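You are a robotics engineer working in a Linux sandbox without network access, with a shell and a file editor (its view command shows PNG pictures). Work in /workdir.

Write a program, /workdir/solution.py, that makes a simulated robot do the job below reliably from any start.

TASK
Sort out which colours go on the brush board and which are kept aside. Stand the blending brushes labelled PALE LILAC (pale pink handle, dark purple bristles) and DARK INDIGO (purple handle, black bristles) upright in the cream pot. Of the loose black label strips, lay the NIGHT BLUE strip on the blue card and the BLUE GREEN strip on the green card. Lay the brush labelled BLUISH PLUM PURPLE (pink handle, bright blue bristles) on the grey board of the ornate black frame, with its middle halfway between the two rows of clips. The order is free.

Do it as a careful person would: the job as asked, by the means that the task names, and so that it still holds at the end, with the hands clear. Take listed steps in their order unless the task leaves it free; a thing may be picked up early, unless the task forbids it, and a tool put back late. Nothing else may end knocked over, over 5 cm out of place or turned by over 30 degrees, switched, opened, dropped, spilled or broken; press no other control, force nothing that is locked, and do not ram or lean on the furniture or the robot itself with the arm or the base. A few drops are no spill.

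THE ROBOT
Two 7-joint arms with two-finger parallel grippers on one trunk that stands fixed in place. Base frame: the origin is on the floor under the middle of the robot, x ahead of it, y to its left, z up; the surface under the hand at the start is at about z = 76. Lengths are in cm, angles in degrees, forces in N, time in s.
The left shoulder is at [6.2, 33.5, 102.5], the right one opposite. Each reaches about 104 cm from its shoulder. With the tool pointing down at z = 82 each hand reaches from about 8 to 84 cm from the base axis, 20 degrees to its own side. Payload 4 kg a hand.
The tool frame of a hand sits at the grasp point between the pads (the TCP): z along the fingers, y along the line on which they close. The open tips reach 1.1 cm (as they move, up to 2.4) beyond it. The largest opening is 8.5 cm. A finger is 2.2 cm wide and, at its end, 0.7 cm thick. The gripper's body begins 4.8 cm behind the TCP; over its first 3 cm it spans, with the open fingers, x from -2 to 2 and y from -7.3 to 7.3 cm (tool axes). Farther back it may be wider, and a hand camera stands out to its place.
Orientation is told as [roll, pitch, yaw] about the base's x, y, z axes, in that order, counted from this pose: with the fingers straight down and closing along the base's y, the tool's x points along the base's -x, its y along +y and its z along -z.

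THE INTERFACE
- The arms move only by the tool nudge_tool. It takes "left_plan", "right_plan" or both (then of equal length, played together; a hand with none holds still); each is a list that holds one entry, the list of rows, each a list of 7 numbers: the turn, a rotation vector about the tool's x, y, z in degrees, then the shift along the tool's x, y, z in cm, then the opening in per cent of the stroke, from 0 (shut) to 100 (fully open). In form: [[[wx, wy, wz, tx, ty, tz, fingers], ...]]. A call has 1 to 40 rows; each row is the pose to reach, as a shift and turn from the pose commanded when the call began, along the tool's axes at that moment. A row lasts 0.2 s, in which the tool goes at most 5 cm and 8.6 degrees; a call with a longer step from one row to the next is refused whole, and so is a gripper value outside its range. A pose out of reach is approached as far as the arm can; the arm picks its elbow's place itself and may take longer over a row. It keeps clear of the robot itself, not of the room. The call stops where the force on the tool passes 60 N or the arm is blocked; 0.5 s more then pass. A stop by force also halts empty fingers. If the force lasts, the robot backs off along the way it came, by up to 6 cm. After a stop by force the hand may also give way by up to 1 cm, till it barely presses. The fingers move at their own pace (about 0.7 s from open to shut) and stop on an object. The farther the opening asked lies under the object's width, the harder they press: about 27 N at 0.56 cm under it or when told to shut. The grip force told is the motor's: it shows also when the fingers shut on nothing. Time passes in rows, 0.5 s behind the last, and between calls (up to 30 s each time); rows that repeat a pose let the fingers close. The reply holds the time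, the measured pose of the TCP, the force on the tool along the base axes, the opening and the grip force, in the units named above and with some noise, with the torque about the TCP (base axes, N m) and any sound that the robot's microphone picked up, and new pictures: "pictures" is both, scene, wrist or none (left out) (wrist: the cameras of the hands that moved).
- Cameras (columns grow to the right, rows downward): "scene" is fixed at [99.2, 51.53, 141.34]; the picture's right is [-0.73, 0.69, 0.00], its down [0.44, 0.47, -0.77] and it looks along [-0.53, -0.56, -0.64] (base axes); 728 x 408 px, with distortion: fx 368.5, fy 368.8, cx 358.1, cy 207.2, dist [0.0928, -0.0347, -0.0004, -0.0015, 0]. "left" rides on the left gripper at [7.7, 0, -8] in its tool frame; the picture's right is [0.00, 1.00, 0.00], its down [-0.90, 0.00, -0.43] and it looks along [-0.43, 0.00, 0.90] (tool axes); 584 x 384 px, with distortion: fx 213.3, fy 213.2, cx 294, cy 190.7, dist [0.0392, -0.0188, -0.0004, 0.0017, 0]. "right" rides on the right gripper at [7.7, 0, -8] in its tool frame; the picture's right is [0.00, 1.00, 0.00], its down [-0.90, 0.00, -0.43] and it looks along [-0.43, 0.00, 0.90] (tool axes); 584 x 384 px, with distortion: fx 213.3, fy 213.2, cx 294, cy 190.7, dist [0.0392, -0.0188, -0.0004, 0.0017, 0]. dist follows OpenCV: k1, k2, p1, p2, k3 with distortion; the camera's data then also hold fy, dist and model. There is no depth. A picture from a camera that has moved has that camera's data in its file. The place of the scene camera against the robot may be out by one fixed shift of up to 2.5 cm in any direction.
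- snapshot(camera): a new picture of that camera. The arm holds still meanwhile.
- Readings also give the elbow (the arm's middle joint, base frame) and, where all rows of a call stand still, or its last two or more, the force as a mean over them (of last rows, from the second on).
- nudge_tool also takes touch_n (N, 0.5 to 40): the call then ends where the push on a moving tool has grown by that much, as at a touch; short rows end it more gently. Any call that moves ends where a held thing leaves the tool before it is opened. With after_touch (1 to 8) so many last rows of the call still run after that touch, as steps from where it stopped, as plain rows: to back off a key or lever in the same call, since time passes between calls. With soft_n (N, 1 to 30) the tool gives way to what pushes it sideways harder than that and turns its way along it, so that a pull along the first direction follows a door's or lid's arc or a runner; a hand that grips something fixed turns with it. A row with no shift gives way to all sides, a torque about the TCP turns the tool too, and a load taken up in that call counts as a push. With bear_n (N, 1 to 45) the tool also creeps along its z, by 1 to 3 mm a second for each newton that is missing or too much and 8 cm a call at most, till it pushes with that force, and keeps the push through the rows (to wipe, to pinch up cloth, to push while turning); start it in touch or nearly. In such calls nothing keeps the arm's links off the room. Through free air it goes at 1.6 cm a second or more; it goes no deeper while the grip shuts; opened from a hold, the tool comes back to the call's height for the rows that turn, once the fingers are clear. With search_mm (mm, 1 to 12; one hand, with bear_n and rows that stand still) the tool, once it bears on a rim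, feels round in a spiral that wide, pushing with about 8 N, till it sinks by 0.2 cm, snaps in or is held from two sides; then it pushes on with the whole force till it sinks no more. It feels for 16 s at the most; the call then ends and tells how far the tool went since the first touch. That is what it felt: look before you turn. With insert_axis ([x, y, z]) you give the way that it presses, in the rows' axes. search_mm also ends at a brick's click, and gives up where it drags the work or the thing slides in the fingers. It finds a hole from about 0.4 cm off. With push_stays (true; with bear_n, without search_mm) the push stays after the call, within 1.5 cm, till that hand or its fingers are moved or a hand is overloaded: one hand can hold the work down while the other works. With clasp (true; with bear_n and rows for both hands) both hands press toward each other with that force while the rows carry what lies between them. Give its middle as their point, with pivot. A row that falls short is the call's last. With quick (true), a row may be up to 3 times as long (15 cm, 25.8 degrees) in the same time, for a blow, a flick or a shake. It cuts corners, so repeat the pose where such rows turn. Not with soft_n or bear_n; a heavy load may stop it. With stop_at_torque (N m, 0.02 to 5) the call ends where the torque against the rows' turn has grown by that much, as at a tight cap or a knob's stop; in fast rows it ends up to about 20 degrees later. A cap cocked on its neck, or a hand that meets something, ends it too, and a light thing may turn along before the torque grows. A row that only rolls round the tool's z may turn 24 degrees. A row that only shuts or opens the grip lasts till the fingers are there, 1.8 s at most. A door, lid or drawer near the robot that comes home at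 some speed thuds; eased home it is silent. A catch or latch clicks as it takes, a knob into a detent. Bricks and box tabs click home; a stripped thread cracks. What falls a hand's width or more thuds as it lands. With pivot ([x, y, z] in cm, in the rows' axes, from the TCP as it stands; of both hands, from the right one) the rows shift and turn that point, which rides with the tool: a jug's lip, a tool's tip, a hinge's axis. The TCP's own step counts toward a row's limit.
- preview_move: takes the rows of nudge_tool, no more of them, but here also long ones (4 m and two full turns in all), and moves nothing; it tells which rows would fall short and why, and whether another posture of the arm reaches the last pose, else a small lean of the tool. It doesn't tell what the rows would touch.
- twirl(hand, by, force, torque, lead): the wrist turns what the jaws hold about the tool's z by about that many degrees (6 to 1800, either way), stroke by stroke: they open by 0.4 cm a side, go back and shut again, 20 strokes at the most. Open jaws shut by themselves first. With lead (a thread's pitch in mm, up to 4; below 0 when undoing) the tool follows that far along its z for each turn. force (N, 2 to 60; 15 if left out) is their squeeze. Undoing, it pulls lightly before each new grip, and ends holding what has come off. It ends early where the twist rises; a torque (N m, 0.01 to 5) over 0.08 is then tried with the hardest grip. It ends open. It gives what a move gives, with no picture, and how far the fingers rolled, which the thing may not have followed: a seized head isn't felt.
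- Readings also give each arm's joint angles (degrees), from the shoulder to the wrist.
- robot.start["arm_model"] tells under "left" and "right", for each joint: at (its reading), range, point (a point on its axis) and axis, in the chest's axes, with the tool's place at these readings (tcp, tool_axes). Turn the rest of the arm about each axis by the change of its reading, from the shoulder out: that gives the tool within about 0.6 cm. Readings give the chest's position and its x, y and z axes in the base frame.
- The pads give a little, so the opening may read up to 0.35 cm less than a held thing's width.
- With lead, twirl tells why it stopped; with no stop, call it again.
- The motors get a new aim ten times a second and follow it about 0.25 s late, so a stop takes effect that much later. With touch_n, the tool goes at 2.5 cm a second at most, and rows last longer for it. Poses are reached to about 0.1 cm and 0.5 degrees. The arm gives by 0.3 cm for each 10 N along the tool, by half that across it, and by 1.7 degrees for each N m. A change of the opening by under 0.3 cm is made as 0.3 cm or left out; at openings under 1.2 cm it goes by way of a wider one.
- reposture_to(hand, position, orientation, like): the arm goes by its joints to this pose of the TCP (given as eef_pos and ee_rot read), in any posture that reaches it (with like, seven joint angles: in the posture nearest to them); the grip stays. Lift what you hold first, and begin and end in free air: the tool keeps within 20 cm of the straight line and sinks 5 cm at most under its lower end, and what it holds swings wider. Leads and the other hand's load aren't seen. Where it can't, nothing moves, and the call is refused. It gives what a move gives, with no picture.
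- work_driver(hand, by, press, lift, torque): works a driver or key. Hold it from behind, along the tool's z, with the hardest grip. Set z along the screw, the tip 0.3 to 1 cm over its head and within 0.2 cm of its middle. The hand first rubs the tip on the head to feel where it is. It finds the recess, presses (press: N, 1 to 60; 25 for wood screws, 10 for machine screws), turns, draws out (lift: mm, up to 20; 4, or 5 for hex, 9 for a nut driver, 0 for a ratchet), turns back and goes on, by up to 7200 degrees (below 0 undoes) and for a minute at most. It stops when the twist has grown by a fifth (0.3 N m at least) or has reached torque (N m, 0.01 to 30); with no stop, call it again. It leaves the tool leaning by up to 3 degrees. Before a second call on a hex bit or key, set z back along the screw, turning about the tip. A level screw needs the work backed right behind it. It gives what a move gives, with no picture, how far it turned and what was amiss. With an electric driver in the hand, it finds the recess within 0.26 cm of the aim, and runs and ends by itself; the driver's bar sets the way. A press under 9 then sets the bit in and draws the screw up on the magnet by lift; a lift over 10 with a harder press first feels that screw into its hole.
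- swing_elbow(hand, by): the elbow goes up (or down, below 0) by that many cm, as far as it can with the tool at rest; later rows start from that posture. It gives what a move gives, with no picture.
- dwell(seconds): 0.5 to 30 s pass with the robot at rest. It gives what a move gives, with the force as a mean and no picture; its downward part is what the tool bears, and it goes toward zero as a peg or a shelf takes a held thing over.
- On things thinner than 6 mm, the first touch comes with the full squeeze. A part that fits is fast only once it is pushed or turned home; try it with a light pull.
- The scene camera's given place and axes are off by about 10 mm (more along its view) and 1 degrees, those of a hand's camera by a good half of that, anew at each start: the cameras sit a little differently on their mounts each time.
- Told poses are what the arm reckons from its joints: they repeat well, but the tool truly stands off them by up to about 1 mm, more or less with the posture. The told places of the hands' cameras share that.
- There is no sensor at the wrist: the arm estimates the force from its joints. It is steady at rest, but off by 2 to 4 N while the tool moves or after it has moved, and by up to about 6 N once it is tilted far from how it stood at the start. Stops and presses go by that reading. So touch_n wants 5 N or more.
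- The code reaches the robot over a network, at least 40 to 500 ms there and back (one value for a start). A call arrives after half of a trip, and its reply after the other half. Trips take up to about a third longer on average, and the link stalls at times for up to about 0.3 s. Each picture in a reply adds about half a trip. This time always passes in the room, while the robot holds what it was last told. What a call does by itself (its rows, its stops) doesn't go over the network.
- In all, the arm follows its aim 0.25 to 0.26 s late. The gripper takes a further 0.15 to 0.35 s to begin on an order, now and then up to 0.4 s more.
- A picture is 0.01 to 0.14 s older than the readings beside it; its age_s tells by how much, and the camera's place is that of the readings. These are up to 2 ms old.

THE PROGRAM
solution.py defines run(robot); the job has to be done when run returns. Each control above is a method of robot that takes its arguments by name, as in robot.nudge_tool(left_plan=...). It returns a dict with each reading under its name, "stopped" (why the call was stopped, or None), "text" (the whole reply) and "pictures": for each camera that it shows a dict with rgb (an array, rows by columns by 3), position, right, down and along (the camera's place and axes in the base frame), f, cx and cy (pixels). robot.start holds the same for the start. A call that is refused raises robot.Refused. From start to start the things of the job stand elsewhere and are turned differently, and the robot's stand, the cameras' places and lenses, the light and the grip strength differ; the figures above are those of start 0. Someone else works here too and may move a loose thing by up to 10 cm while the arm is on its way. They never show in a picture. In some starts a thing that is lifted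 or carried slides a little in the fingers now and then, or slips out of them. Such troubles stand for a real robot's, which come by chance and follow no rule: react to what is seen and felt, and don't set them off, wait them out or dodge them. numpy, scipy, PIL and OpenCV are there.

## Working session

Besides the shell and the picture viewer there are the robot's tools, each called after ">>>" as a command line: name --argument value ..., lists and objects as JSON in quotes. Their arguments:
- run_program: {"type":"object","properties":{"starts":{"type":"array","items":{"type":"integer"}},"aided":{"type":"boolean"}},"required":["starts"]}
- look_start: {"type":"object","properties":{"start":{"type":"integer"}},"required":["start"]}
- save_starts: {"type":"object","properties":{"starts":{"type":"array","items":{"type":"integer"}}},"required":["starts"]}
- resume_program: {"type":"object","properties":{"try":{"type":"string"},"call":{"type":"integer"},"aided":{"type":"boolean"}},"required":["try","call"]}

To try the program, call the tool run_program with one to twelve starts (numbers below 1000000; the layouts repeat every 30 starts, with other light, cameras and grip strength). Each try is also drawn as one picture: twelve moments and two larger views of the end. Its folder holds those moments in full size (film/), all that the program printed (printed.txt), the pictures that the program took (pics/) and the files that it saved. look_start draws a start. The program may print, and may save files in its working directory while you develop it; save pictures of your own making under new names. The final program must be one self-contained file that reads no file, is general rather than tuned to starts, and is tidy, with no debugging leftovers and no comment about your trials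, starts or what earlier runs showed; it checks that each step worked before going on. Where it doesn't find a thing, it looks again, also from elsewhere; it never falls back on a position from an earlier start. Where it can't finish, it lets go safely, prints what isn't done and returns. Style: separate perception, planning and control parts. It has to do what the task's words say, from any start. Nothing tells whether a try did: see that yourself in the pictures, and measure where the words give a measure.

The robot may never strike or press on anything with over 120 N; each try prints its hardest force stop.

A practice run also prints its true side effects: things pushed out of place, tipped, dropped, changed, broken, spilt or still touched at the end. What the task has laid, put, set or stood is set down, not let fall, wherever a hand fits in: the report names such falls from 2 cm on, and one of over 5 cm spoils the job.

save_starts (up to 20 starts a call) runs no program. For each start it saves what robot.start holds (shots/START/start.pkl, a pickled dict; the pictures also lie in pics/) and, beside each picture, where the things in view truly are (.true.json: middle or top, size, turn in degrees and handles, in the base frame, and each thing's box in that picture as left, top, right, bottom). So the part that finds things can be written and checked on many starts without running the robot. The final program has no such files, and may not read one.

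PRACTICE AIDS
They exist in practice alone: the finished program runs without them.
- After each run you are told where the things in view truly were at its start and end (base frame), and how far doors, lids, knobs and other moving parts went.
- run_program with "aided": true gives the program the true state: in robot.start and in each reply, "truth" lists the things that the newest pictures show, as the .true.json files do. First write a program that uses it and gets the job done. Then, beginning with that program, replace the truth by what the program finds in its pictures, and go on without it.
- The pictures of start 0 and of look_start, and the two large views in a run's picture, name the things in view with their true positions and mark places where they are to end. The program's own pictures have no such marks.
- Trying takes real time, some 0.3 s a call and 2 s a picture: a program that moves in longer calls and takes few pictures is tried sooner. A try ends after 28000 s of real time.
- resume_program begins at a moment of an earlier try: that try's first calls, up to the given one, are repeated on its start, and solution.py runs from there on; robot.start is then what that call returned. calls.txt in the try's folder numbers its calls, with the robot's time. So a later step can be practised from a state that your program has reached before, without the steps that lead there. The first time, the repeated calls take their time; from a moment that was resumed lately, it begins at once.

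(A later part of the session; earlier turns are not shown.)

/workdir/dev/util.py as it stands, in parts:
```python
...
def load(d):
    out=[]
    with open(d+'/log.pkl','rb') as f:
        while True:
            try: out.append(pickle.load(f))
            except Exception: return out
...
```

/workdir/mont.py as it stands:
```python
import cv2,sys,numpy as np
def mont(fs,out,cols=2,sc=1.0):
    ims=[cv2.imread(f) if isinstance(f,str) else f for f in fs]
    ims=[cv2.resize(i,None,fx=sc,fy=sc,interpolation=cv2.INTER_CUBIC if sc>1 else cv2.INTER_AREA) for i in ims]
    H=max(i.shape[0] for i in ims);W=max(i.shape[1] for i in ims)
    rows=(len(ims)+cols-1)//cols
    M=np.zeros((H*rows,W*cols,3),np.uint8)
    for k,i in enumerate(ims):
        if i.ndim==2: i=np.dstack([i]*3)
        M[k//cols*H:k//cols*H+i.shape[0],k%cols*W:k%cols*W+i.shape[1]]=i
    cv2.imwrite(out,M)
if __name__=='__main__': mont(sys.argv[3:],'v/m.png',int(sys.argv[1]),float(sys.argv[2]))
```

```bash
cd /workdir && cat src/m_control.py; cat dev/logwrap.py dev/ed.py dev/util.py dev/lg.py
```

```text
# ======================================================================
# Control
# ======================================================================

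TRAVEL_Z = 99.0
NECK_WIDTHS = (0.3, 1.4)
TOUCH_N = 5.5


class Trouble(Exception):
    """A step did not go as planned."""


class Hand:
    """One arm with its gripper and camera. `aim` is the pose last commanded."""

    ROW_TURN = 8.0
    CALL_TURN = 160.0

    def __init__(self, robot, readings, side):
        self.robot, self.readings, self.side = robot, readings, side
        self.model = ArmModel(robot.start, side)
        self.mount = Pose(np.zeros(3), np.eye(3))
        self.aim, self.opening = self.pose, min(self.width, FULL_OPENING)
        self.load = None
        self.rest = Pose(np.array([30.0, 66.0 * self.model.outward, 108.0]),
                         tool_axes(-60.0 * self.model.outward))

    @property
    def pose(self):
        rotation = Rotation.from_euler("xyz", self.readings[self.side + "_ee_rot"], degrees=True)
        return Pose(np.array(self.readings[self.side + "_eef_pos"], float), rotation.as_matrix() @ TOOL_DOWN)

    @property
    def width(self):
        return float(self.readings[self.side + "_gripper_width"])

    @property
    def joints(self):
        return np.array(self.readings[self.side + "_joint angles"], float)

    @property
    def body(self):
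        return self.load.body if self.load else np.vstack([hand_points(FULL_OPENING), hand_points(self.opening)])

    def look(self):
        picture = self.robot.snapshot(camera=self.side)["pictures"][self.side]
        return View(picture, self.pose, self.width, self.mount, self.load and self.load.points)

    def _call(self, control, **arguments):
        try:
            reply = control(**arguments)
        except self.robot.Refused as refusal:
            raise Trouble(f"the {self.side} arm refused a move: {refusal}") from refusal
        self.readings.update(reply)
        return reply

    def _plan(self, poses):
        stroke = float(np.clip(100.0 * self.opening / FULL_OPENING, 0.0, 100.0))
        rows = [[*self.aim.turn_to(pose).tolist(), *self.aim.to_local(pose.p).tolist(), stroke]
                for pose in poses]
        return {self.side + "_plan": [rows]}

    def can_follow(self, *waypoints):
        rows = [waypoints[k] for k in np.unique(np.linspace(0, len(waypoints) - 1, 40).round().astype(int))]
        try:
            return "fall short" not in self.robot.preview_move(**self._plan(rows))["text"]
        except self.robot.Refused:
            return False

    def _follow(self, waypoints, pace, settle, **options):
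        """Go through the waypoints at `pace` cm a row; returns why it stopped, or None."""
        rows = []
        for first, last in zip([self.aim, *waypoints], waypoints):
            shift, angle = first.gap_to(last)
            count = int(np.ceil(max(shift / pace, angle / self.ROW_TURN, 1.0)))
            rows += [first.towards(last, k / count) for k in range(1, count + 1)]
        rows += rows[-1:] * settle
        while rows:
            batch = list(itertools.takewhile(lambda row: self.aim.gap_to(row)[1] < self.CALL_TURN, rows[:40]))
            rows = rows[len(batch):]
            reply = self._call(self.robot.nudge_tool, **self._plan(batch), **options)
            if reply["stopped"]:
                self.aim = self.pose
                return reply["stopped"]
            if "out of reach" in reply["text"]:
                self.aim = self.pose
                raise Trouble(f"the {self.side} arm fell short")
            self.aim = batch[-1]
        return None

    def move(self, *waypoints, pace=3.5, settle=0):
        stopped = self._follow(waypoints, pace, settle)
        if stopped:
            raise Trouble(stopped)

    def move_exactly(self, *waypoints, pace=3.5):
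        """Move through free air, and make up for what the readings say is still missing."""
        self.move(*waypoints, pace=pace, settle=1)
        for _ in range(2):
            shift, angle = self.pose.gap_to(waypoints[-1])
            if shift < 0.12 and angle < 0.7:
                return
            self.aim = self.pose
            self.move(waypoints[-1], pace=1.0, settle=1)
        if self.pose.gap_to(waypoints[-1])[0] > 0.4:
            raise Trouble(f"the {self.side} hand does not get to its place")

    def feel(self, goal, pace=0.15, force=TOUCH_N):
        """Creep towards the goal till the tool touches something; tells whether it did."""
        stopped = self._follow([goal], pace, 0, touch_n=force)
        if stopped and "as was asked" not in stopped:
            raise Trouble(stopped)
        return bool(stopped)

    def set_opening(self, opening, rise=0.0):
        rows = 3 + int(abs(opening - self.width) / 2.5)
        self.opening = opening
        self.move(self.aim.raised(rise), settle=rows)

    def reposture(self, pose):
        posture = self.model.posture(pose)
        if posture is None:
            raise Trouble(f"the {self.side} arm has no posture for a pose")
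        with warnings.catch_warnings():
            warnings.simplefilter("ignore")
            angles = Rotation.from_matrix(pose.R @ TOOL_DOWN).as_euler("xyz", degrees=True)
        reply = self._call(self.robot.reposture_to, hand=self.side, position=pose.p.tolist(),
                           orientation=angles.tolist(), like=posture.joints.tolist())
        self.aim = self.pose if reply["stopped"] else pose
        if reply["stopped"]:
            raise Trouble(reply["stopped"])

    def travel(self, goal, obstacles, then=()):
        """Go to the goal through free air, in a posture from which the poses `then` can follow."""
        route = plan_route(self.model, self.aim, goal, self.body, obstacles, 2.0 if self.load else 4.0)
        if route and self.joints[5] > 0.0 and self.can_follow(*route, *then):
            self.move_exactly(*route, pace=3.5 if self.load else 4.8)
            return
        self.rise_to(TRAVEL_Z)
        self.reposture(self.model.lifted(goal, max(TRAVEL_Z - goal.to_base(self.body)[:, 2].min(), 0.0)))
        if not self.can_follow(goal, *then):
            self.model.barred.append(goal)
            raise Trouble(f"the {self.side} arm does not reach a pose")
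        self.move_exactly(goal)

    def rise_to(self, z):
        """Bring the lowest part of the hand, or of its load, up to z at least."""
        missing = z - self.aim.to_base(self.body)[:, 2].min()
        if missing > 0.0:
            straight = self.aim.raised(missing)
            self.move(straight if self.can_follow(straight) else self.model.swung_up(self.aim, missing))

    def park(self, obstacles):
        if self.aim.gap_to(self.rest)[0] > 1.0:
            self.travel(self.rest, obstacles)

    def holds_brush(self):
        return NECK_WIDTHS[0] < self.width < NECK_WIDTHS[1]

    def close_on_brush(self, tool):
        self.set_opening(NECK_OPENING)
        self.move_exactly(tool.raised(2.8))
        if self.feel(tool, pace=0.4):
            self.move(self.aim.raised(0.1))
        self.set_opening(0.0)
        if not self.holds_brush():
            self.set_opening(NECK_OPENING)
            raise Trouble("the fingers did not get the neck of the brush")

    def close_on_strip(self, tool, opening, length):
        """Draw the fingertips over the table, against the strip's two ends."""
        self.set_opening(opening)
        touching = tool.at_height(TABLE_Z + tip_reach(self.width))
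        self.move_exactly(touching.raised(2.5))
        if not self.feel(touching.raised(0.5), pace=0.5):
            self.feel(touching.raised(-0.5), pace=0.1)
        self.set_opening(length - STRIP_SQUEEZE, rise=tip_reach(length) - tip_reach(self.width) - 0.13)
        if self.width > length - STRIP_SQUEEZE + 0.12:
            self.set_opening(self.opening - 0.31, rise=0.1)

    def lay_brush(self, tool):
        if not self.feel(tool.raised(0.6), pace=0.5):
            self.feel(tool.raised(-0.6))
        self.set_opening(NECK_OPENING + 0.4, rise=0.05)
        self.load = None
        self.move(self.aim.raised(HOVER), pace=1.0)

    def lay_strip(self, tool):
        self.move_exactly(tool.raised(1.5))
        self.feel(tool.raised(0.2), pace=0.3)
        self.set_opening(FULL_OPENING)
        self.load = None
        self.move(self.aim.raised(HOVER), pace=1.5)

    def lower_into_pot(self, tool):
        """Lower the brush till its foot touches; tells whether that was near the pot's floor."""
        self.move_exactly(tool.raised(RIM_Z - POT_FLOOR_Z + 2.0), pace=2.0)
        if not self.feel(tool.raised(1.0), pace=0.5):
            self.feel(tool.raised(-0.8))
        return self.aim.p[2] < tool.p[2] + 2.5

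    def leave_standing(self):
        self.set_opening(POT_OPENING)
        self.load = None
        self.move(self.aim.backed(2.0), pace=0.5)
        self.move(self.aim.backed(POT_RETREAT - 2.0), pace=1.5)




import pickle as _pk
class _Log:
    def __init__(s, robot):
        s._r = robot; s.start = robot.start; s.Refused = robot.Refused
        s._f = open('log.pkl', 'wb'); _pk.dump(('start', {}, robot.start), s._f)
    def __getattr__(s, name):
        def call(**kw):
            try: rep = getattr(s._r, name)(**kw)
            except s.Refused as e:
                _pk.dump((name, kw, {'refused': str(e)}), s._f); raise
            _pk.dump((name, kw, rep), s._f); s._f.flush()
            return rep
        return call
_run = run
def run(robot):
    _run(_Log(robot))
def sub(path,old,new):
    s=open('/workdir/'+path).read(); assert s.count(old)==1,(path,s.count(old),old[:60]); open('/workdir/'+path,'w').write(s.replace(old,new))
def between(path,a,b,new):
    s=open('/workdir/'+path).read(); i=s.index(a); j=s.index(b,i+1) if b else len(s); open('/workdir/'+path,'w').write(s[:i]+new+s[j:])
import glob,pickle,time,sys
sys.path.insert(0,'/workdir')
from mont import mont
for _f in sorted(glob.glob('/workdir/src/*.py')): exec(compile(open(_f).read(),_f,'exec'))
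I=Pose(np.zeros(3),np.eye(3))
CAM=Pose(CAMERA_ON_TOOL,Rotation.from_matrix(np.column_stack([[0,1,0],[-.9026,0,-.4305],[-.4305,0,.9026]])).as_matrix())
def mkview(pic,w=8.5,mount=I):
    c=Pose(np.array(pic['position']),Rotation.from_matrix(np.column_stack([pic['right'],pic['down'],pic['along']])).as_matrix())
    return View(pic,c@CAM.inverse(),w,mount)
def bgr(rgb,k=210): return np.ascontiguousarray(np.clip(rgb[...,::-1]*k,0,255).astype(np.uint8))
def load(d):
    out=[]
    with open(d+'/log.pkl','rb') as f:
        while True:
            try: out.append(pickle.load(f))
            except Exception: return out
def views_of(run):
    """[(side, view, truth)] of a logged run, with fitted mounts (cached)."""
    import os
    L=load(run); rd=dict(L[0][2]); raw=[]
    for n,kw,r in L:
        if n not in('snapshot','preview_move'): rd.update(r)
        for s in('left','right'):
            if s in r.get('pictures',{}):
                rot=Rotation.from_euler("xyz",rd[s+"_ee_rot"],degrees=True).as_matrix()@TOOL_DOWN
                raw.append((s,r['pictures'][s],Pose(np.array(rd[s+'_eef_pos']),rot),rd[s+'_gripper_width'],r.get('truth',[])))
    f=run+'/mounts.pkl'
    if os.path.exists(f): M={s:Pose(*m) for s,m in pickle.load(open(f,'rb')).items()}
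    else:
        M={s:fit_mount([View(p,t,w,I) for k,p,t,w,_ in raw if k==s][:5]) for s in('left','right')}
        pickle.dump({s:(m.p,m.R) for s,m in M.items()},open(f,'wb'))
    return [(s,View(p,t,w,M[s]),T) for s,p,t,w,T in raw],L[0][2].get('truth',[])
import pickle,sys,numpy as np
L=[]
with open(sys.argv[1]+'/log.pkl','rb') as f:
    while True:
        try: L.append(pickle.load(f))
        except Exception: break
a=int(sys.argv[2]) if len(sys.argv)>2 else 0; b=int(sys.argv[3]) if len(sys.argv)>3 else None
for i,(n,kw,r) in list(enumerate(L))[a:b]:
    s=kw.get('hand') or kw.get('camera') or ('left' if 'left_plan' in kw else 'right')
    if 'refused' in r: print(i,n,'REFUSED',r['refused'])
    elif n=='preview_move': print(i,'preview',r['text'][:200])
    elif n=='snapshot': print(i,'snap',s)
    else:
        ex=[l for l in r['text'].split('\n') if not l.startswith(('left_','right_','chest','time')) and 'allow' not in l]
        print(i,n[:5],s[0],r['time'],r[s+'_eef_pos'],np.round(r[s+'_ee_rot']).astype(int),'F',r[s+'_wrist_force'][2],'w',r[s+'_gripper_width'],np.round(r[s+'_joint angles']).astype(int),' '.join(ex)[:170].replace('the force on the tool changed by as much as was asked; the commanded pose now lies on the row\'s line, as far along as the tool got','TOUCH'))
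```

```bash
cd /workdir && cat src/p_job.py; cat src/*.py dev/logwrap.py > solution.py
```

```text
# ======================================================================
# The job
# ======================================================================

STEPS = {
    Brush("BLUISH PLUM PURPLE", PINK, BRIGHT_BLUE): BOARD,
    Strip("NIGHT BLUE"): Card("blue card", CARD_BLUE),
    Strip("BLUE GREEN"): Card("green card", CARD_GREEN),
    Brush("DARK INDIGO", PURPLE, BLACK): POT,
    Brush("PALE LILAC", PINK, DARK_PURPLE): POT,
}
ROUNDS = 3
ATTEMPTS = 4
SEARCH_DISTANCE = 34.0


class Job:
    def __init__(self, robot):
        readings = dict(robot.start)
        self.hands = {side: Hand(robot, readings, side) for side in ("right", "left")}
        self.models = {side: hand.model for side, hand in self.hands.items()}
        self.hand = self.hands["right"]
        self.scene = Scene()
        self.done = set()

    @property
    def obstacles(self):
        return Obstacles(self.scene)

    def use(self, side):
        """One hand works at a time; the other waits aside."""
        for hand in self.hands.values():
            if hand.side != side:
                hand.park(self.obstacles)
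        self.hand = self.hands[side]

    def use_near(self, point):
        if not self.hand.load:
            self.use(min(self.models, key=lambda side: ground_distance(self.models[side].shoulder, point)
                         - 18.0 * (side == self.hand.side)))

    # ------------------------------------------------------------ looking

    def survey(self):
        """Look over the table with each hand, and calibrate its camera from those views."""
        views = []
        for side, hand in self.hands.items():
            self.use(side)
            own = [hand.look()]
            for pose in survey_poses(hand.model):
                with contextlib.suppress(Trouble):
                    hand.travel(pose, self.obstacles)
                    own.append(hand.look())
            hand.mount = fit_mount(own)
            for view in own:
                view.camera = view.told @ hand.mount
            views += own
        self.scene.note_survey({*STEPS, *STEPS.values()}, views)

    def look_at(self, outline, distance):
        hand, obstacles = self.hand, self.obstacles
        lowest_angle = 16.0 if hand.load and hand.holds_brush() else 31.0
        pose = plan_look(hand.model, hand.joints, outline, distance, hand.body, obstacles, lowest_angle)
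        if pose is None:
            raise Trouble(f"the {hand.side} camera does not get over a place")
        hand.travel(pose, obstacles)
        if not hand.load and hand.opening < FULL_OPENING:
            hand.set_opening(FULL_OPENING)
        view = hand.look()
        self.scene.note_view(view)
        return view

    def sight(self, item):
        """Look at the item from right above, wherever it is by now; returns that view."""
        for _ in range(4):
            expected = self.scene.things.get(item)
            view = expected and self.look_at(expected.corners(0.5), item.look_distance)
            thing = view and item.find(view, self.scene)
            if not thing:
                self.search(item)
                continue
            self.scene.note(item, thing)
            if ground_distance(thing.middle, expected.middle) < 2.5:
                return view
        raise Trouble(f"no clear view of {item.name}")

    def search(self, item):
        """Look round where the item was last seen, then all over the table."""
        known = self.scene.things.get(item)
        unread = isinstance(item, Strip) and not known
        if unread and item in self.read_strips():
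            return
        for spot in [known.middle, *search_spots(known.middle)] if known else search_spots(self.hand.aim.p):
            with contextlib.suppress(Trouble):
                self.use_near(spot)
                view = self.look_at(spot + grid(9.0, 9.0, 9.0).reshape(-1, 3), SEARCH_DISTANCE)
                if thing := item.find(view, self.scene):
                    self.scene.note(item, thing)
                    return
                if unread:
                    self.scene.note_bystanders(find_strips(view))
        if isinstance(item, Strip):
            self.scene.things.pop(item, None)
            if item in self.read_strips():
                return
        raise Trouble(f"{item.name} is nowhere to be seen")

    def read_strips(self):
        """Read the loose strips from close by; returns the wanted ones that were among them."""
        wanted = [item for item in STEPS if isinstance(item, Strip) and item not in self.scene.things]
        unread = [thing for thing in self.scene.bystanders if thing.size[1] == STRIP_WIDTH]
        met, readings = list(unread), []
        while unread:
            unread.sort(key=lambda strip: ground_distance(strip.middle, self.hand.aim.p))
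            nearest = unread.pop(0)
            with contextlib.suppress(Trouble):
                self.use_near(nearest.middle)
                view = self.look_at(nearest.corners(0.4), READING_DISTANCE)
                for strip in find_strips(view):
                    if view.camera.to_local(strip.middle)[2] < LEGIBLE_DEPTH:
                        readings.append((strip, {item: reads_as(view, strip, item.name) for item in wanted}))
                    if not self.scene.is_other(strip, None) and not any(coincide(strip, other, 1.2) for other in met):
                        met.append(strip)
                        unread.append(strip)
        named = name_strips(readings)
        for item, strip in named.items():
            self.scene.note(item, strip)
        return named

    def sight_pot(self):
        """Find the pot, and the brushes that stand in it."""
        view = self.sight(POT)
        for brush in (item for item in self.scene.handled if STEPS[item] is POT):
            if pose := find_standing_brush(view, self.scene.things[POT], brush.handle, brush.bristles):
                self.scene.standing[brush] = pose
            elif not self.hand.load:
                self.scene.standing.pop(brush, None)

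    def is_in_place(self, item):
        goal, things = STEPS[item], self.scene.things
        self.use_near(things[goal].middle)
        if goal is POT:
            self.sight_pot()
            return item in self.scene.standing
        if goal is BOARD:
            self.sight(item)
            off_middle = things[BOARD].lane.pose.to_local(things[item].middle)[1]
            return abs(off_middle) < 1.0 and things[BOARD].depth_of(things[item].corners()).min() > 0.0
        strip = item.find(self.sight(goal), self.scene)
        if strip:
            self.scene.note(item, strip)
        else:
            self.sight(item)
        return things[goal].depth_of(things[item].corners()).min() > 0.2

    def holds(self, item):
        if not self.hand.load:
            return False
        return self.hand.holds_brush() if isinstance(item, Brush) else strip_in_fingers(self.hand.look())

    # ------------------------------------------------------------ handling

    def places_for(self, item):
        goal = STEPS[item]
        thing = self.scene.things[goal]
        return pot_places(thing) if goal is POT else lane_places(thing.lane) if goal is BOARD else card_places(thing)

    def grips_for(self, item, standing=False):
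        if isinstance(item, Strip):
            return strip_grips(self.scene.things[item])
        return standing_grips() if standing else laying_grips()

    def plan(self, item, places, models):
        grips = self.grips_for(item, places[0].in_pot)
        return plan_transfer(models, self.scene.things[item].pose, grips, places, self.obstacles)

    def pick_up(self, item, places):
        """Take the item with a hand and a grip that can bring it to one of the places."""
        doubted = None
        for _ in range(4):
            plan = self.plan(item, places, {self.hand.side: self.hand.model})
            if not plan or plan.merit < GOOD_MERIT:
                plan = self.plan(item, places, self.models)
            if not plan:
                raise Trouble(f"no arm can take {item.name} where it has to go")
            self.use(plan.side)
            self.sight(item)
            hand, thing = self.hand, self.scene.things[item]
            if plan := self.plan(item, places, {hand.side: hand.model}):
                tool = thing.pose @ plan.grip.tool
                hand.travel(tool.raised(HOVER), self.obstacles, then=[tool])
                seen = item.find(hand.look(), self.scene) or doubted
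                if seen and coincide(seen, thing, 0.9):
                    break
                doubted = thing
        else:
            raise Trouble(f"the hand did not get over {item.name}")
        self.scene.handled.add(item)
        if isinstance(item, Brush):
            hand.close_on_brush(tool)
        else:
            hand.close_on_strip(tool, plan.grip.opening, thing.size[0])
        hand.load = plan.grip
        hand.move(tool.raised(CARRY), pace=0.8)
        if not self.holds(item):
            raise Trouble(f"{item.name} did not come up with the hand")

    def carry_over(self, item, places):
        """Bring the held item over the best of the places; returns that place and the tool's pose there."""
        hand, obstacles = self.hand, self.obstacles
        _, place = plan_place(hand.model, hand.aim, hand.load, places, obstacles)
        if not place:
            raise Trouble(f"the {hand.side} arm does not reach a place for {item.name}")
        tool = place.pose @ hand.load.tool
        if place.in_pot:
            hand.travel(tool.raised(POT_HOVER), obstacles, then=[tool, tool.backed(POT_RETREAT)])
        else:
            hand.travel(tool.raised(CARRY), obstacles, then=[tool])
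        if not self.holds(item):
            raise Trouble(f"{item.name} slipped out on the way")
        return place, tool

    def lay(self, item, tool):
        self.scene.note_moved(item, tool @ self.hand.load.tool.inverse())
        if isinstance(item, Brush):
            self.hand.lay_brush(tool)
        else:
            self.hand.lay_strip(tool)

    def lay_on_card(self, strip, card):
        doubted = None
        for _ in range(3):
            _, tool = self.carry_over(strip, self.places_for(strip))
            known = self.scene.things[card]
            if card_is_there(self.hand.look(), known, card.colour) or doubted and coincide(doubted, known, 1.0):
                self.lay(strip, tool)
                return
            doubted = known
            self.sight(card)
        raise Trouble(f"the {card.name} does not stay in place")

    def stand_in_pot(self, brush):
        hand, doubted = self.hand, None
        for _ in range(3):
            self.sight_pot()
            pot = self.scene.things[POT]
            place, tool = self.carry_over(brush, self.places_for(brush))
            unmoved = doubted and ground_distance(doubted.middle, pot.middle) < 0.6
            if hand.lower_into_pot(tool) and (unmoved or pot_is_there(hand.look(), pot)):
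                self.scene.standing[brush] = place.pose
                self.scene.note_moved(brush, place.pose.at_height(TABLE_Z))
                hand.leave_standing()
                return
            doubted = pot
            hand.move(tool.raised(POT_HOVER), pace=1.5)
        raise Trouble(f"{brush.name} does not go down into the pot")

    def carry_out(self, item):
        goal = STEPS[item]
        for needed in (item, goal):
            if needed not in self.scene.things:
                self.search(needed)
        if goal is not POT:
            self.use_near(self.scene.things[goal].middle)
            self.sight(goal)
        places = self.places_for(item)
        if not self.plan(item, places, self.models):
            self.bring_nearer(item, places)
        self.pick_up(item, places)
        if goal is POT:
            self.stand_in_pot(item)
        elif goal is BOARD:
            self.lay(item, self.carry_over(item, places)[1])
        else:
            self.lay_on_card(item, goal)

    def bring_nearer(self, item, places):
        """Lay the item on bare table, where it can be taken with the grip that its place needs."""
        stage = plan_staging(self.models, self.scene.things[item], self.grips_for(item),
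                             self.grips_for(item, places[0].in_pot), places, self.obstacles)
        if not stage:
            raise Trouble(f"no bare spot from which {item.name} could go on")
        self.pick_up(item, [stage])
        self.lay(item, self.carry_over(item, [stage])[1])

    def free_hand(self, item):
        """After trouble: lay down what is still held, or note where it was lost."""
        hand, origin = self.hand, self.scene.things.get(item)
        for last_try in (False, False, True):
            if not self.holds(item):
                break
            with contextlib.suppress(Trouble):
                places = [Place(origin.pose)] if last_try else resting_places(origin, hand.aim.p, self.obstacles)[:200]
                self.lay(item, self.carry_over(item, places)[1])
        if hand.load:
            below = (hand.aim @ hand.load.tool.inverse()).at_height(origin.middle[2])
            self.scene.note_moved(item, below)
            if self.holds(item):
                self.lay(item, below @ hand.load.tool)
            hand.load = None

    # ------------------------------------------------------------ the whole job

    def attempt(self, item, action):
        """Run the action; after trouble, free the hand and give False."""
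        try:
            return action(item)
        except Trouble as trouble:
            print(f"{item.name}: {trouble}")
            with contextlib.suppress(Trouble):
                self.free_hand(item)
            return False

    def place_and_check(self, item):
        self.carry_out(item)
        return self.is_in_place(item)

    def work(self):
        self.survey()
        for _ in range(ROUNDS):
            for item in STEPS:
                if item not in self.done and any(self.attempt(item, self.place_and_check) for _ in range(ATTEMPTS)):
                    self.done.add(item)
            self.done = {item for item in reversed(STEPS)
                         if item in self.scene.handled and self.attempt(item, self.is_in_place)}
            if len(self.done) == len(STEPS):
                return

    def finish(self):
        for hand in sorted(self.hands.values(), key=lambda hand: hand is not self.hand):
            with contextlib.suppress(Trouble):
                hand.park(self.obstacles)
        for item, goal in STEPS.items():
            print(f"{'done' if item in self.done else 'NOT DONE'}: {item.name} to the {goal.name}")


def run(robot):
    job = Job(robot)
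    try:
        job.work()
    except Trouble as trouble:
        print(f"stopped early: {trouble}")
    finally:
        job.finish()
```

>>> run_program --starts '[0]' --aided true

```text
start 0: the program ran to its end; ended at 540 s after 285 calls; force stops 0; side effects: none; picture: runs/013_start0/film.png
truly, at the start (base frame, cm): blending brush middle [62.5, -2.9, 77.2], turned 9.0 degrees; brush pot middle [40.9, 18.0, 81.0], turned 133.0 degrees; blending brush middle [62.2, -17.9, 77.2], turned 4.0 degrees; label strip middle [65.8, -33.6, 76.1], its own corners [[66.3, -30.3, 76.3], [64.5, -36.6, 76.3], [65.3, -36.9, 76.3], [67.1, -30.6, 76.3]], 100% lying open; blank card middle [33.1, -11.1, 76.0], turned 151.0 degrees; label strip middle [61.2, -30.6, 76.1], its own corners [[59.1, -27.5, 76.1], [62.5, -34.2, 76.1], [63.3, -33.7, 76.1], [59.9, -27.1, 76.1]], 100% lying open; blank card middle [35.5, -30.5, 76.0], turned -109.0 degrees; blending brush middle [62.6, -12.3, 77.2], turned 1.0 degrees; board middle top [79.5, 19.0, 76.9], turned -90.0 degrees; label strip middle [49.2, -28.7, 76.0], its own corners [[49.5, -25.0, 76.1], [48.0, -32.2, 76.1], [48.9, -32.4, 76.1], [50.4, -25.2, 76.1]], 100% lying open; label strip middle [52.4, -30.2, 76.1], its own corners [[51.5, -26.8, 76.2], [52.4, -33.7, 76.2], [53.3, -33.6, 76.2], [52.4, -26.7, 76.2]], 100% lying open; label strip middle [51.0, -15.0, 76.0], its own corners [[49.7, -11.5, 76.1], [51.5, -18.8, 76.1], [52.3, -18.5, 76.1], [50.5, -11.3, 76.1]], 100% lying open; blending brush middle [67.2, 9.5, 78.1], turned -1.0 degrees; label strip middle [55.2, -29.1, 76.1], its own corners [[55.3, -25.6, 76.2], [54.2, -32.5, 76.3], [55.1, -32.6, 76.3], [56.2, -25.7, 76.2]], 100%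 lying open; blending brush middle [67.9, 13.0, 78.1], turned 2.0 degrees; sixth lower clip tongue middle [70.4, 9.3, 77.6], turned to -0.0 degrees (shut 0.0, open 28.0)
truly, at the end (base frame, cm): blending brush middle [40.9, 19.0, 83.1], turned 79.0 degrees; brush pot middle [40.9, 18.0, 81.0], turned 133.0 degrees; blending brush middle [43.3, 17.3, 83.9], turned -16.0 degrees; label strip middle [33.1, -11.0, 76.2], its own corners [[34.3, -7.9, 76.3], [31.1, -13.7, 76.3], [31.9, -14.1, 76.3], [35.1, -8.4, 76.3]], 100% lying open; blank card middle [33.1, -11.1, 76.0], turned 151.0 degrees; label strip middle [35.4, -30.6, 76.1], its own corners [[31.7, -29.8, 76.2], [38.9, -32.1, 76.2], [39.1, -31.3, 76.2], [32.0, -29.0, 76.2]], 100% lying open; blank card middle [35.5, -30.5, 76.0], turned -109.0 degrees; blending brush middle [77.6, 18.8, 78.1], turned -90.0 degrees; board middle top [79.5, 19.0, 76.9], turned -90.0 degrees
truly, parts that move: sixth lower clip tongue turns from 0 (shut) to 28 (open) degrees: -0 at the start, -0 to -0 on the way, -0 at the end; loose clip tongue turns from 0 (shut) to 28 (open) degrees: -0 at the start, -0 to -0 on the way, -0 at the end; loose clip tongue turns from 0 (shut) to 28 (open) degrees: -0 at the start, -0 to -0 on the way, -0 at the end; loose clip tongue turns from 0 (shut) to 28 (open) degrees: -0 at the start, -0 to -0 on the way, -0 at the end; loose clip tongue turns from 0 (shut) to 28 (open) degrees: -0 at the start, -0 to -0 on the way, -0 at the end; second lower clip tongue turns from 0 (shut) to 28 (open) degrees: -0 at the start, -0 to -0 on the way, -0 at the end; third lower clip tongue turns from 0 (shut) to 28 (open) degrees: -0 at the start, -0 to -0 on the way, -0 at the end; first lower clip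 tongue turns from 0 (shut) to 28 (open) degrees: -0 at the start, -0 to -0 on the way, -0 at the end
done: BLUISH PLUM PURPLE to the grey board
done: NIGHT BLUE to the blue card
done: BLUE GREEN to the green card
done: DARK INDIGO to the cream pot
done: PALE LILAC to the cream pot
```

View /workdir/runs/013_start0/film.png

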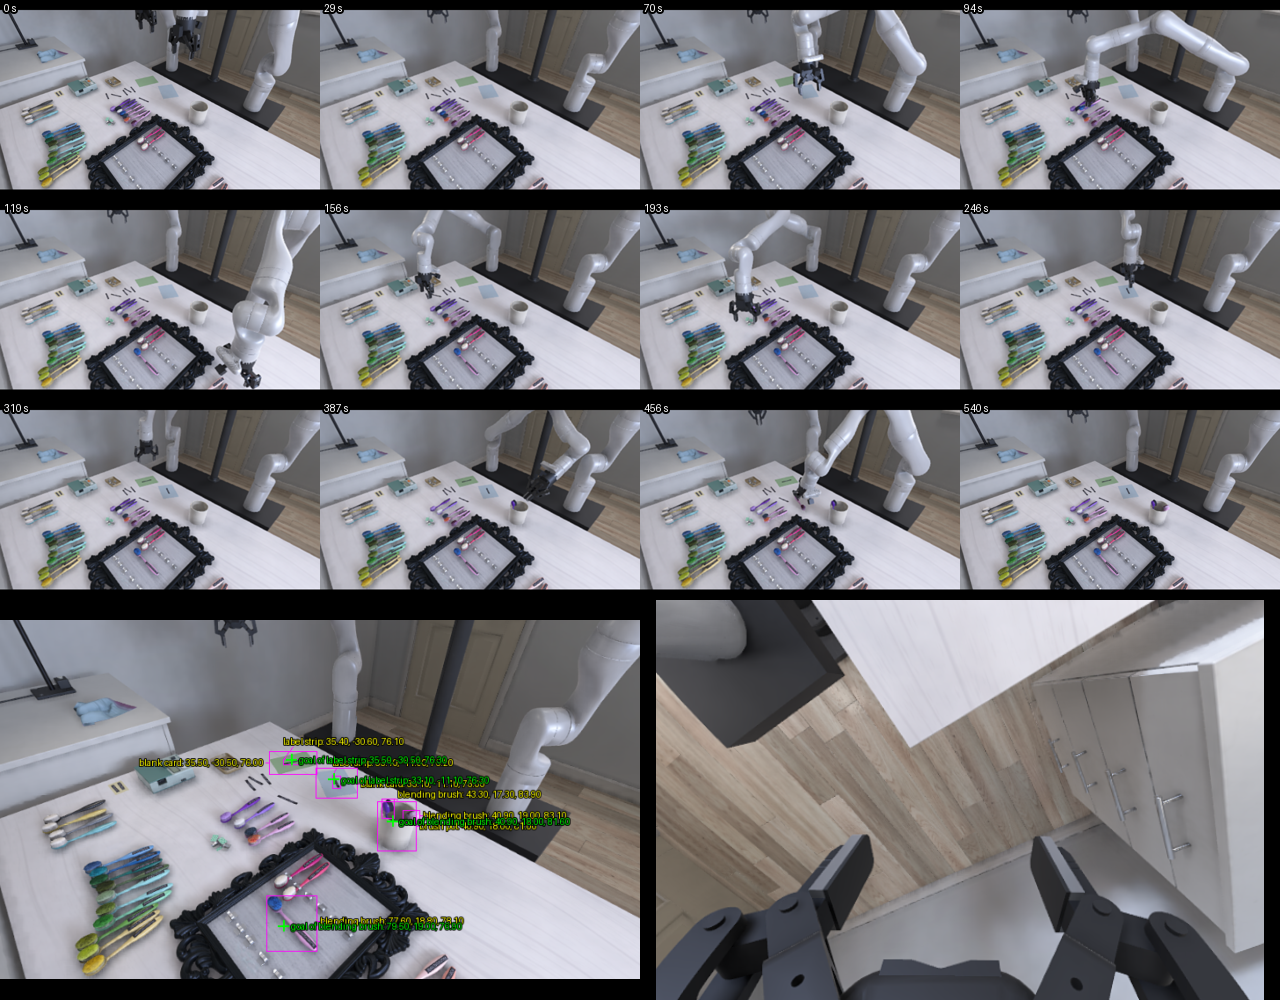

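```bash
cd /workdir; ls runs/013_start0 runs/013_start0/film; ls runs/013_start0/pics | grep png | wc -l; python3 dev/lg.py runs/013_start0 | grep -v preview | cut -c1-150 | head -230 | awk '{print}' | grep -c snap
```

```text
runs/013_start0:
calls.txt
film
film.png
log.pkl
pics
printed.txt
solution.py

runs/013_start0/film:
00_0s.png
01_29s.png
02_70s.png
03_94s.png
04_119s.png
05_156s.png
06_193s.png
07_246s.png
08_310s.png
09_387s.png
10_456s.png
11_540s.png
61
58
```

```bash
cd /workdir && cat mont.py; ls runs/013_start0/pics/*.png | tail -22 | xargs python3 mont.py 4 0.8; python3 dev/lg.py runs/013_start0 225 | grep -v preview | cut -c1-170
```

```text
import cv2,sys,numpy as np
def mont(fs,out,cols=2,sc=1.0):
    ims=[cv2.imread(f) if isinstance(f,str) else f for f in fs]
    ims=[cv2.resize(i,None,fx=sc,fy=sc,interpolation=cv2.INTER_CUBIC if sc>1 else cv2.INTER_AREA) for i in ims]
    H=max(i.shape[0] for i in ims);W=max(i.shape[1] for i in ims)
    rows=(len(ims)+cols-1)//cols
    M=np.zeros((H*rows,W*cols,3),np.uint8)
    for k,i in enumerate(ims):
        if i.ndim==2: i=np.dstack([i]*3)
        M[k//cols*H:k//cols*H+i.shape[0],k%cols*W:k%cols*W+i.shape[1]]=i
    cv2.imwrite(out,M)
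if __name__=='__main__': mont(sys.argv[3:],'v/m.png',int(sys.argv[1]),float(sys.argv[2]))
225 nudge l 427.4 [63.95, -2.56, 78.45] [   0    0 -171] F 1.7 w 0.81 [ 34  66   8  44  -8  71 -37] 
226 nudge l 429.0 [63.96, -2.55, 82.59] [   0    0 -171] F -1.1 w 0.81 [ 34  63   8  41  -8  76 -37] 
228 nudge l 432.8 [46.61, -4.23, 82.53] [   0    0 -112] F 0.7 w 0.81 [ 55  46  23  82 -20  56 -96] 
229 nudge l 434.8 [46.59, -4.29, 79.11] [   0    0 -112] F 0.8 w 0.81 [ 55  49  22  83 -21  52 -95] 
230 nudge l 437.1 [46.61, -4.3, 78.46] [   0    0 -112] F 0.9 w 0.81 [ 55  50  22  83 -22  51 -95] stopped in row 8 (left hand): TOUCH
231 nudge l 438.9 [46.61, -4.3, 78.46] [   0    0 -112] F 0.6 w 2.23 [ 55  50  22  83 -22  51 -95] 
232 nudge l 440.6 [46.64, -4.22, 83.52] [   0    0 -112] F -1.6 w 2.23 [ 55  46  23  82 -20  57 -96] 
234 nudge l 444.4 [41.16, -7.7, 87.78] [   0   10 -160] F -0.8 w 2.23 [ 65  38  17  86  -2  54 -71] 
235 nudge l 447.2 [41.17, -7.69, 87.77] [   0   10 -160] F -0.8 w 8.53 [ 65  38  17  86  -2  54 -71] 
236 snap left
238 nudge l 452.4 [46.69, -3.65, 83.67] [   0  -30 -111] F 1.7 w 8.53 [ 29  44   5  92 -44  52 -63] 
239 snap left
240 nudge l 456.0 [46.69, -3.67, 83.72] [   0  -30 -111] F 1.8 w 1.8 [ 29  44   5  92 -44  52 -63] 
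241 nudge l 457.0 [46.67, -3.69, 81.54] [   0  -30 -111] F 1.9 w 1.8 [ 28  46   4  92 -46  50 -61] 
242 nudge l 459.1 [46.67, -3.71, 78.73] [   0  -30 -111] F 2.5 w 1.8 [ 28  49   3  93 -47  47 -59] 
243 nudge l 460.9 [46.67, -3.71, 78.77] [   0  -30 -111] F 2.7 w 0.71 [ 28  49   3  93 -47  47 -59] 
244 nudge l 462.6 [46.68, -3.66, 82.78] [   0  -30 -111] F -0.2 w 0.71 [ 28  45   5  92 -45  51 -62] 
246 nudge l 466.9 [38.75, 18.51, 99.34] [   0  -20 -180] F 0.8 w 0.71 [ 19  24   1  90  -6  86 -17] 
247 nudge l 468.0 [38.88, 18.31, 99.38] [  0 -20 180] F 1.3 w 0.71 [ 19  24   1  90  -7  86 -16] 
248 snap left
250 nudge l 473.6 [40.16, 19.02, 103.57] [   4   53 -121] F -1.3 w 0.71 [  70   20   13  109   45   79 -134] 
251 nudge l 475.0 [40.14, 18.98, 97.96] [   4   53 -121] F -2.6 w 0.71 [  70   26   13  114   46   72 -141] 
252 nudge l 479.9 [40.19, 18.95, 87.57] [   4   53 -121] F -1.5 w 0.71 [  70   40   13  118   49   58 -154] 
253 nudge l 482.8 [40.24, 18.95, 86.4] [   4   53 -121] F -1.9 w 0.71 [  70   41   14  118   49   57 -155] stopped in row 11 (left hand): TOUCH
254 snap left
255 nudge l 485.0 [40.25, 18.93, 86.41] [   4   53 -121] F -2.2 w 1.4 [  70   41   14  118   49   57 -155] 
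256 nudge l 486.4 [39.26, 17.64, 87.6] [   4   53 -121] F -3.2 w 1.4 [  71   40   13  116   47   60 -154] 
257 nudge l 487.9 [36.84, 14.37, 90.63] [   4   53 -121] F -3.3 w 1.4 [  75   37   11  112   42   68 -151] 
259 nudge l 492.3 [41.83, 11.97, 98.01] [  0   0 -80] F -1.1 w 1.4 [  41   18   14   97   -5   65 -126] 
260 nudge l 495.2 [41.83, 11.96, 97.96] [  0   0 -80] F -0.6 w 8.53 [  41   18   14   98   -5   64 -125] 
261 snap left
263 nudge l 498.0 [41.7, 13.26, 96.77] [  0  10 -80] F -0.7 w 8.53 [  45   23   15   94    2   70 -131] 
264 snap left
266 nudge l 500.5 [41.65, 13.19, 96.77] [  0  10 -80] F -0.2 w 8.53 [  45   23   15   94    2   70 -131] 
267 snap left
269 nudge l 507.2 [31.47, 64.78, 107.64] [  0   0 125] F -0.7 w 8.53 [-46  13   6  86  -2  81 108] 
270 nudge l 508.4 [29.94, 65.85, 108.15] [  0   0 120] F -0.2 w 8.53 [-49  13   7  85  -1  82 116] 
271 nudge l 509.5 [30.01, 66.07, 107.91] [  0   0 120] F 0.8 w 8.53 [-49  13   7  85  -1  82 116] 
273 nudge r 514.2 [39.9, -32.3, 94.64] [  0  10 -20] F -1.1 w 1.4 [-33  23 -43 105  12  67 146] 
274 nudge r 515.3 [40.0, -32.2, 94.69] [  0  10 -20] F -0.9 w 1.4 [-33  24 -43 104  12  67 146] 
275 nudge r 518.2 [39.99, -32.21, 94.68] [  0  10 -20] F -0.9 w 8.49 [-33  24 -43 104  12  67 146] 
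276 snap right
278 nudge r 522.3 [37.42, -12.79, 94.72] [  0  10 -20] F 0.9 w 8.49 [ -5  27 -45 101  11  65 117] 
279 snap right
281 nudge r 528.6 [71.72, 14.44, 87.61] [   0   20 -140] F -1.7 w 8.49 [34 68 -6 24  4 68  4] 
282 nudge r 529.7 [72.0, 14.3, 87.63] [   0   20 -140] F 0.3 w 8.49 [34 69 -5 23  4 68  4] 
283 snap right
285 nudge r 540.1 [29.99, -66.03, 107.92] [   0    0 -120] F -0.8 w 8.49 [-63  14 -11  85   2  82 112] 
```

View /workdir/v/m.png

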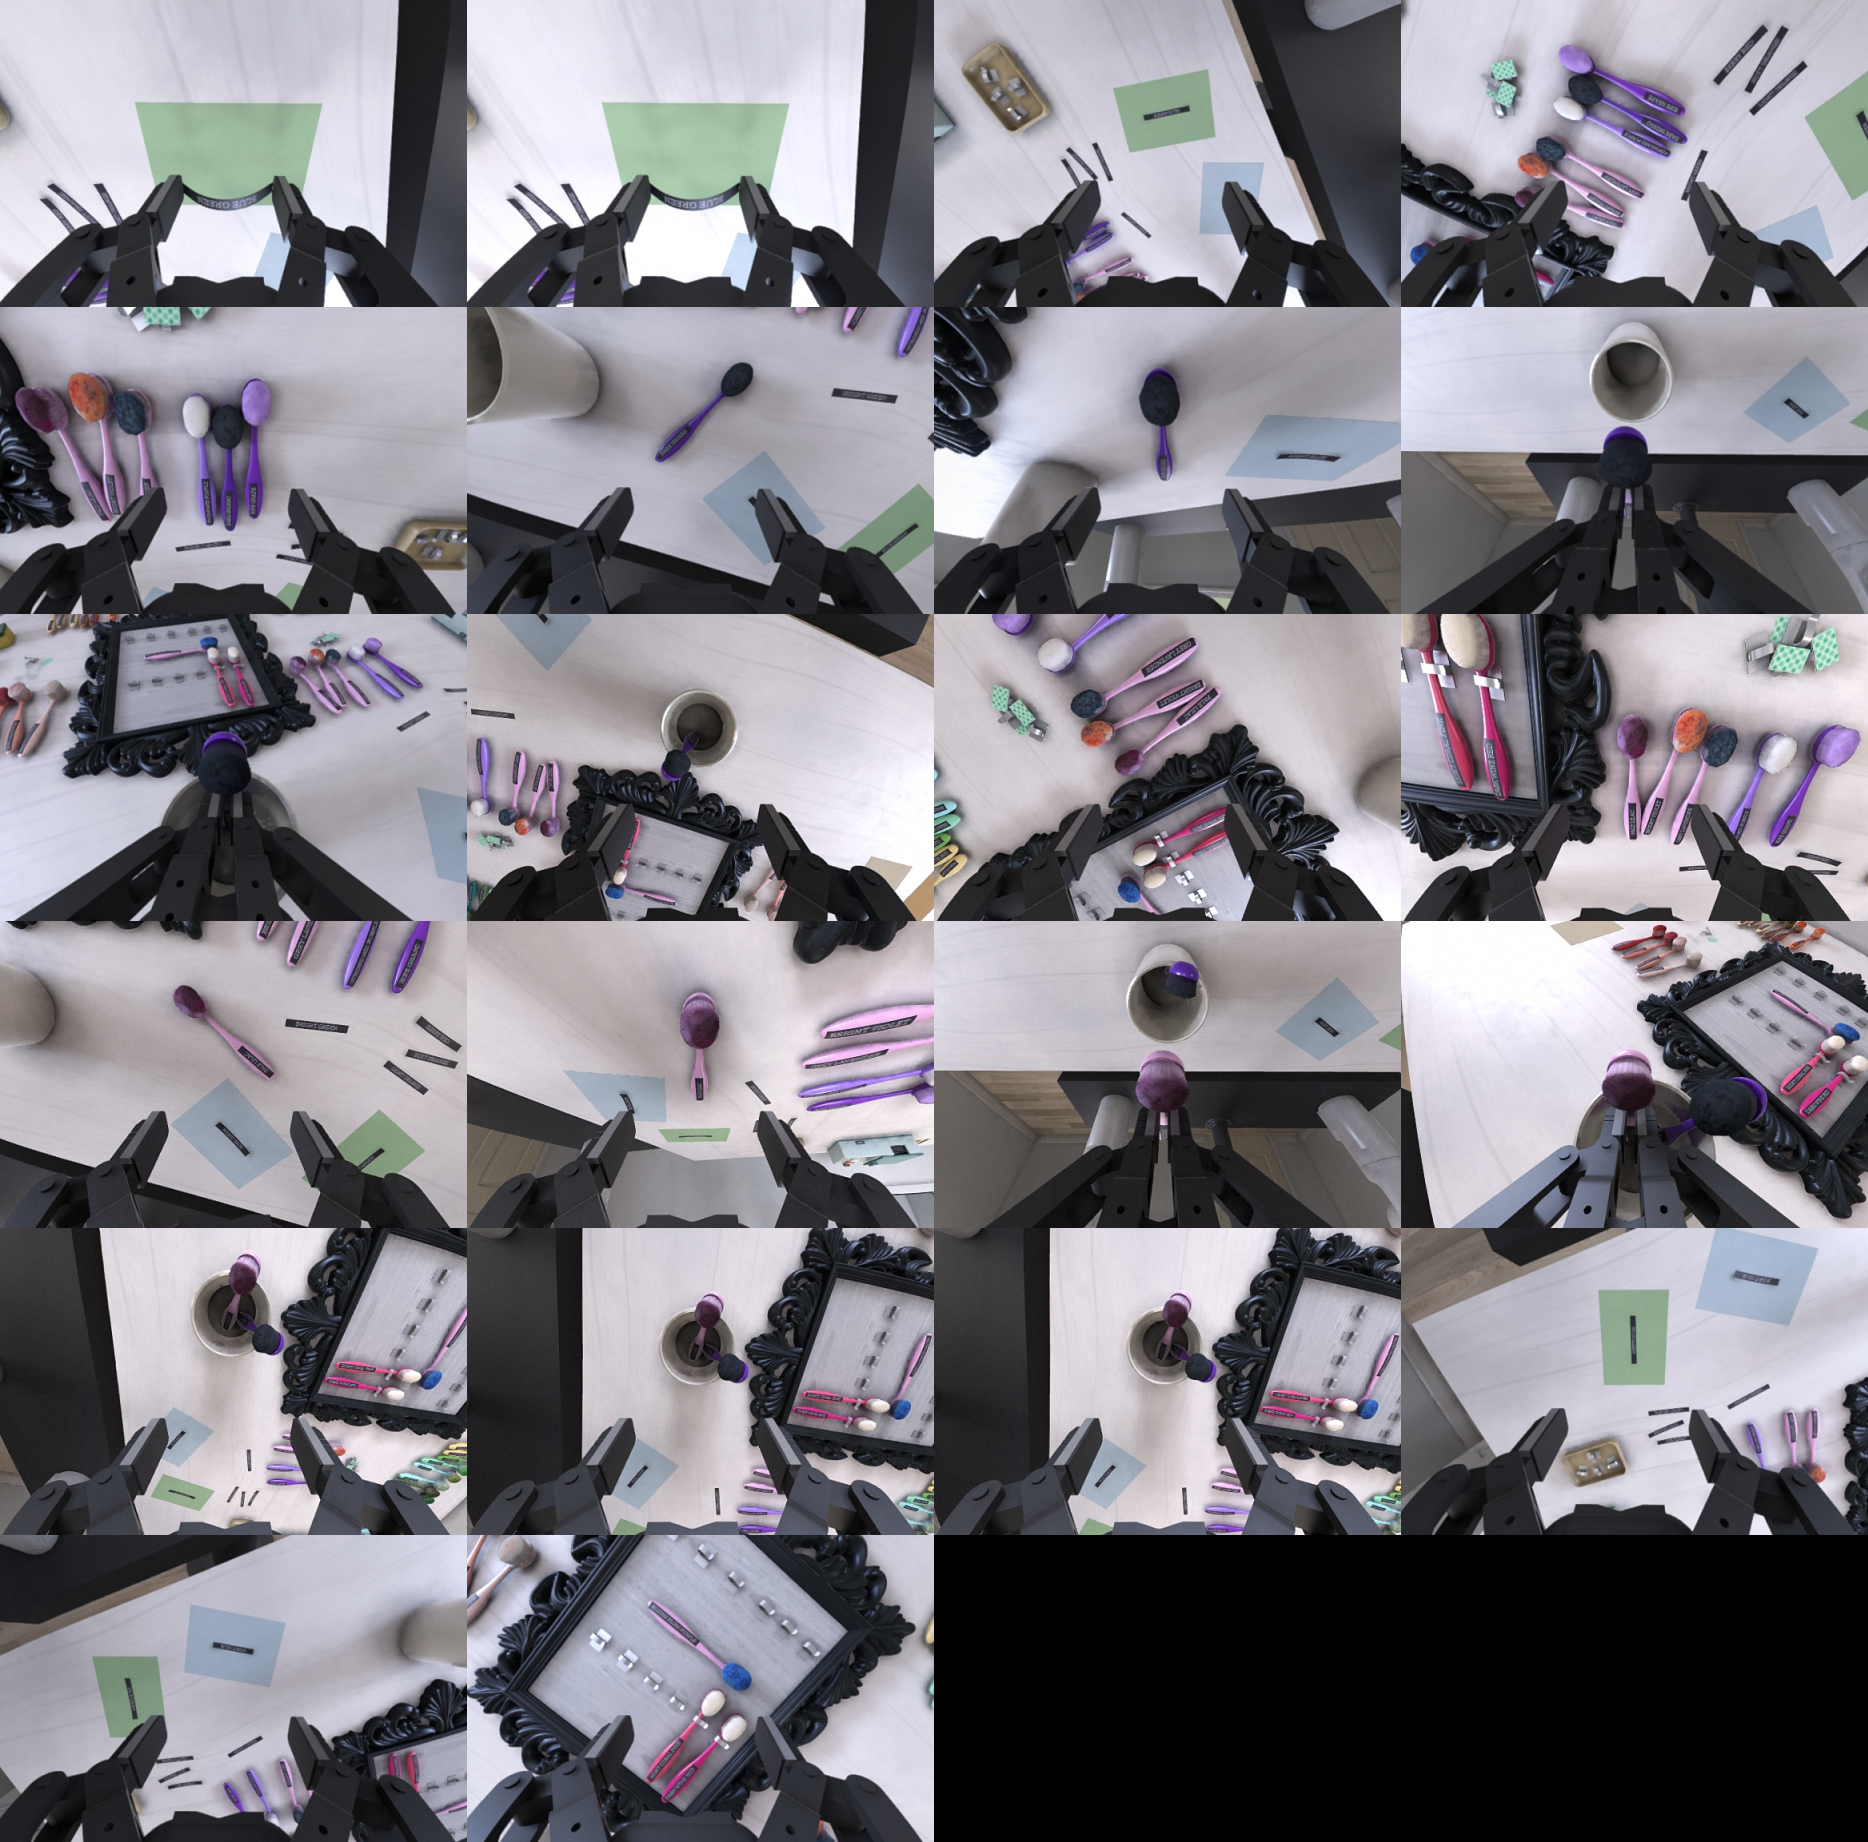

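```bash
cd /workdir && cat > dev/tr.py <<'E'
import pickle,sys,numpy as np
L=[]
with open(sys.argv[1]+'/log.pkl','rb') as f:
    while True:
        try: L.append(pickle.load(f))
        except Exception: break
a=int(sys.argv[2]); b=int(sys.argv[3])
for i,(n,kw,r) in list(enumerate(L))[a:b]:
    T=r.get('truth')
    if T is not None: print(i,n,[t for t in T if t.get('middle',[0,0,0])[2]>80])
E
python3 dev/tr.py runs/013_start0 248 262
```

```text
248 snapshot []
249 preview_move []
250 nudge_tool []
251 nudge_tool []
252 nudge_tool []
253 nudge_tool []
254 snapshot []
255 nudge_tool []
256 nudge_tool []
257 nudge_tool []
258 preview_move []
259 nudge_tool []
260 nudge_tool []
261 snapshot []
```

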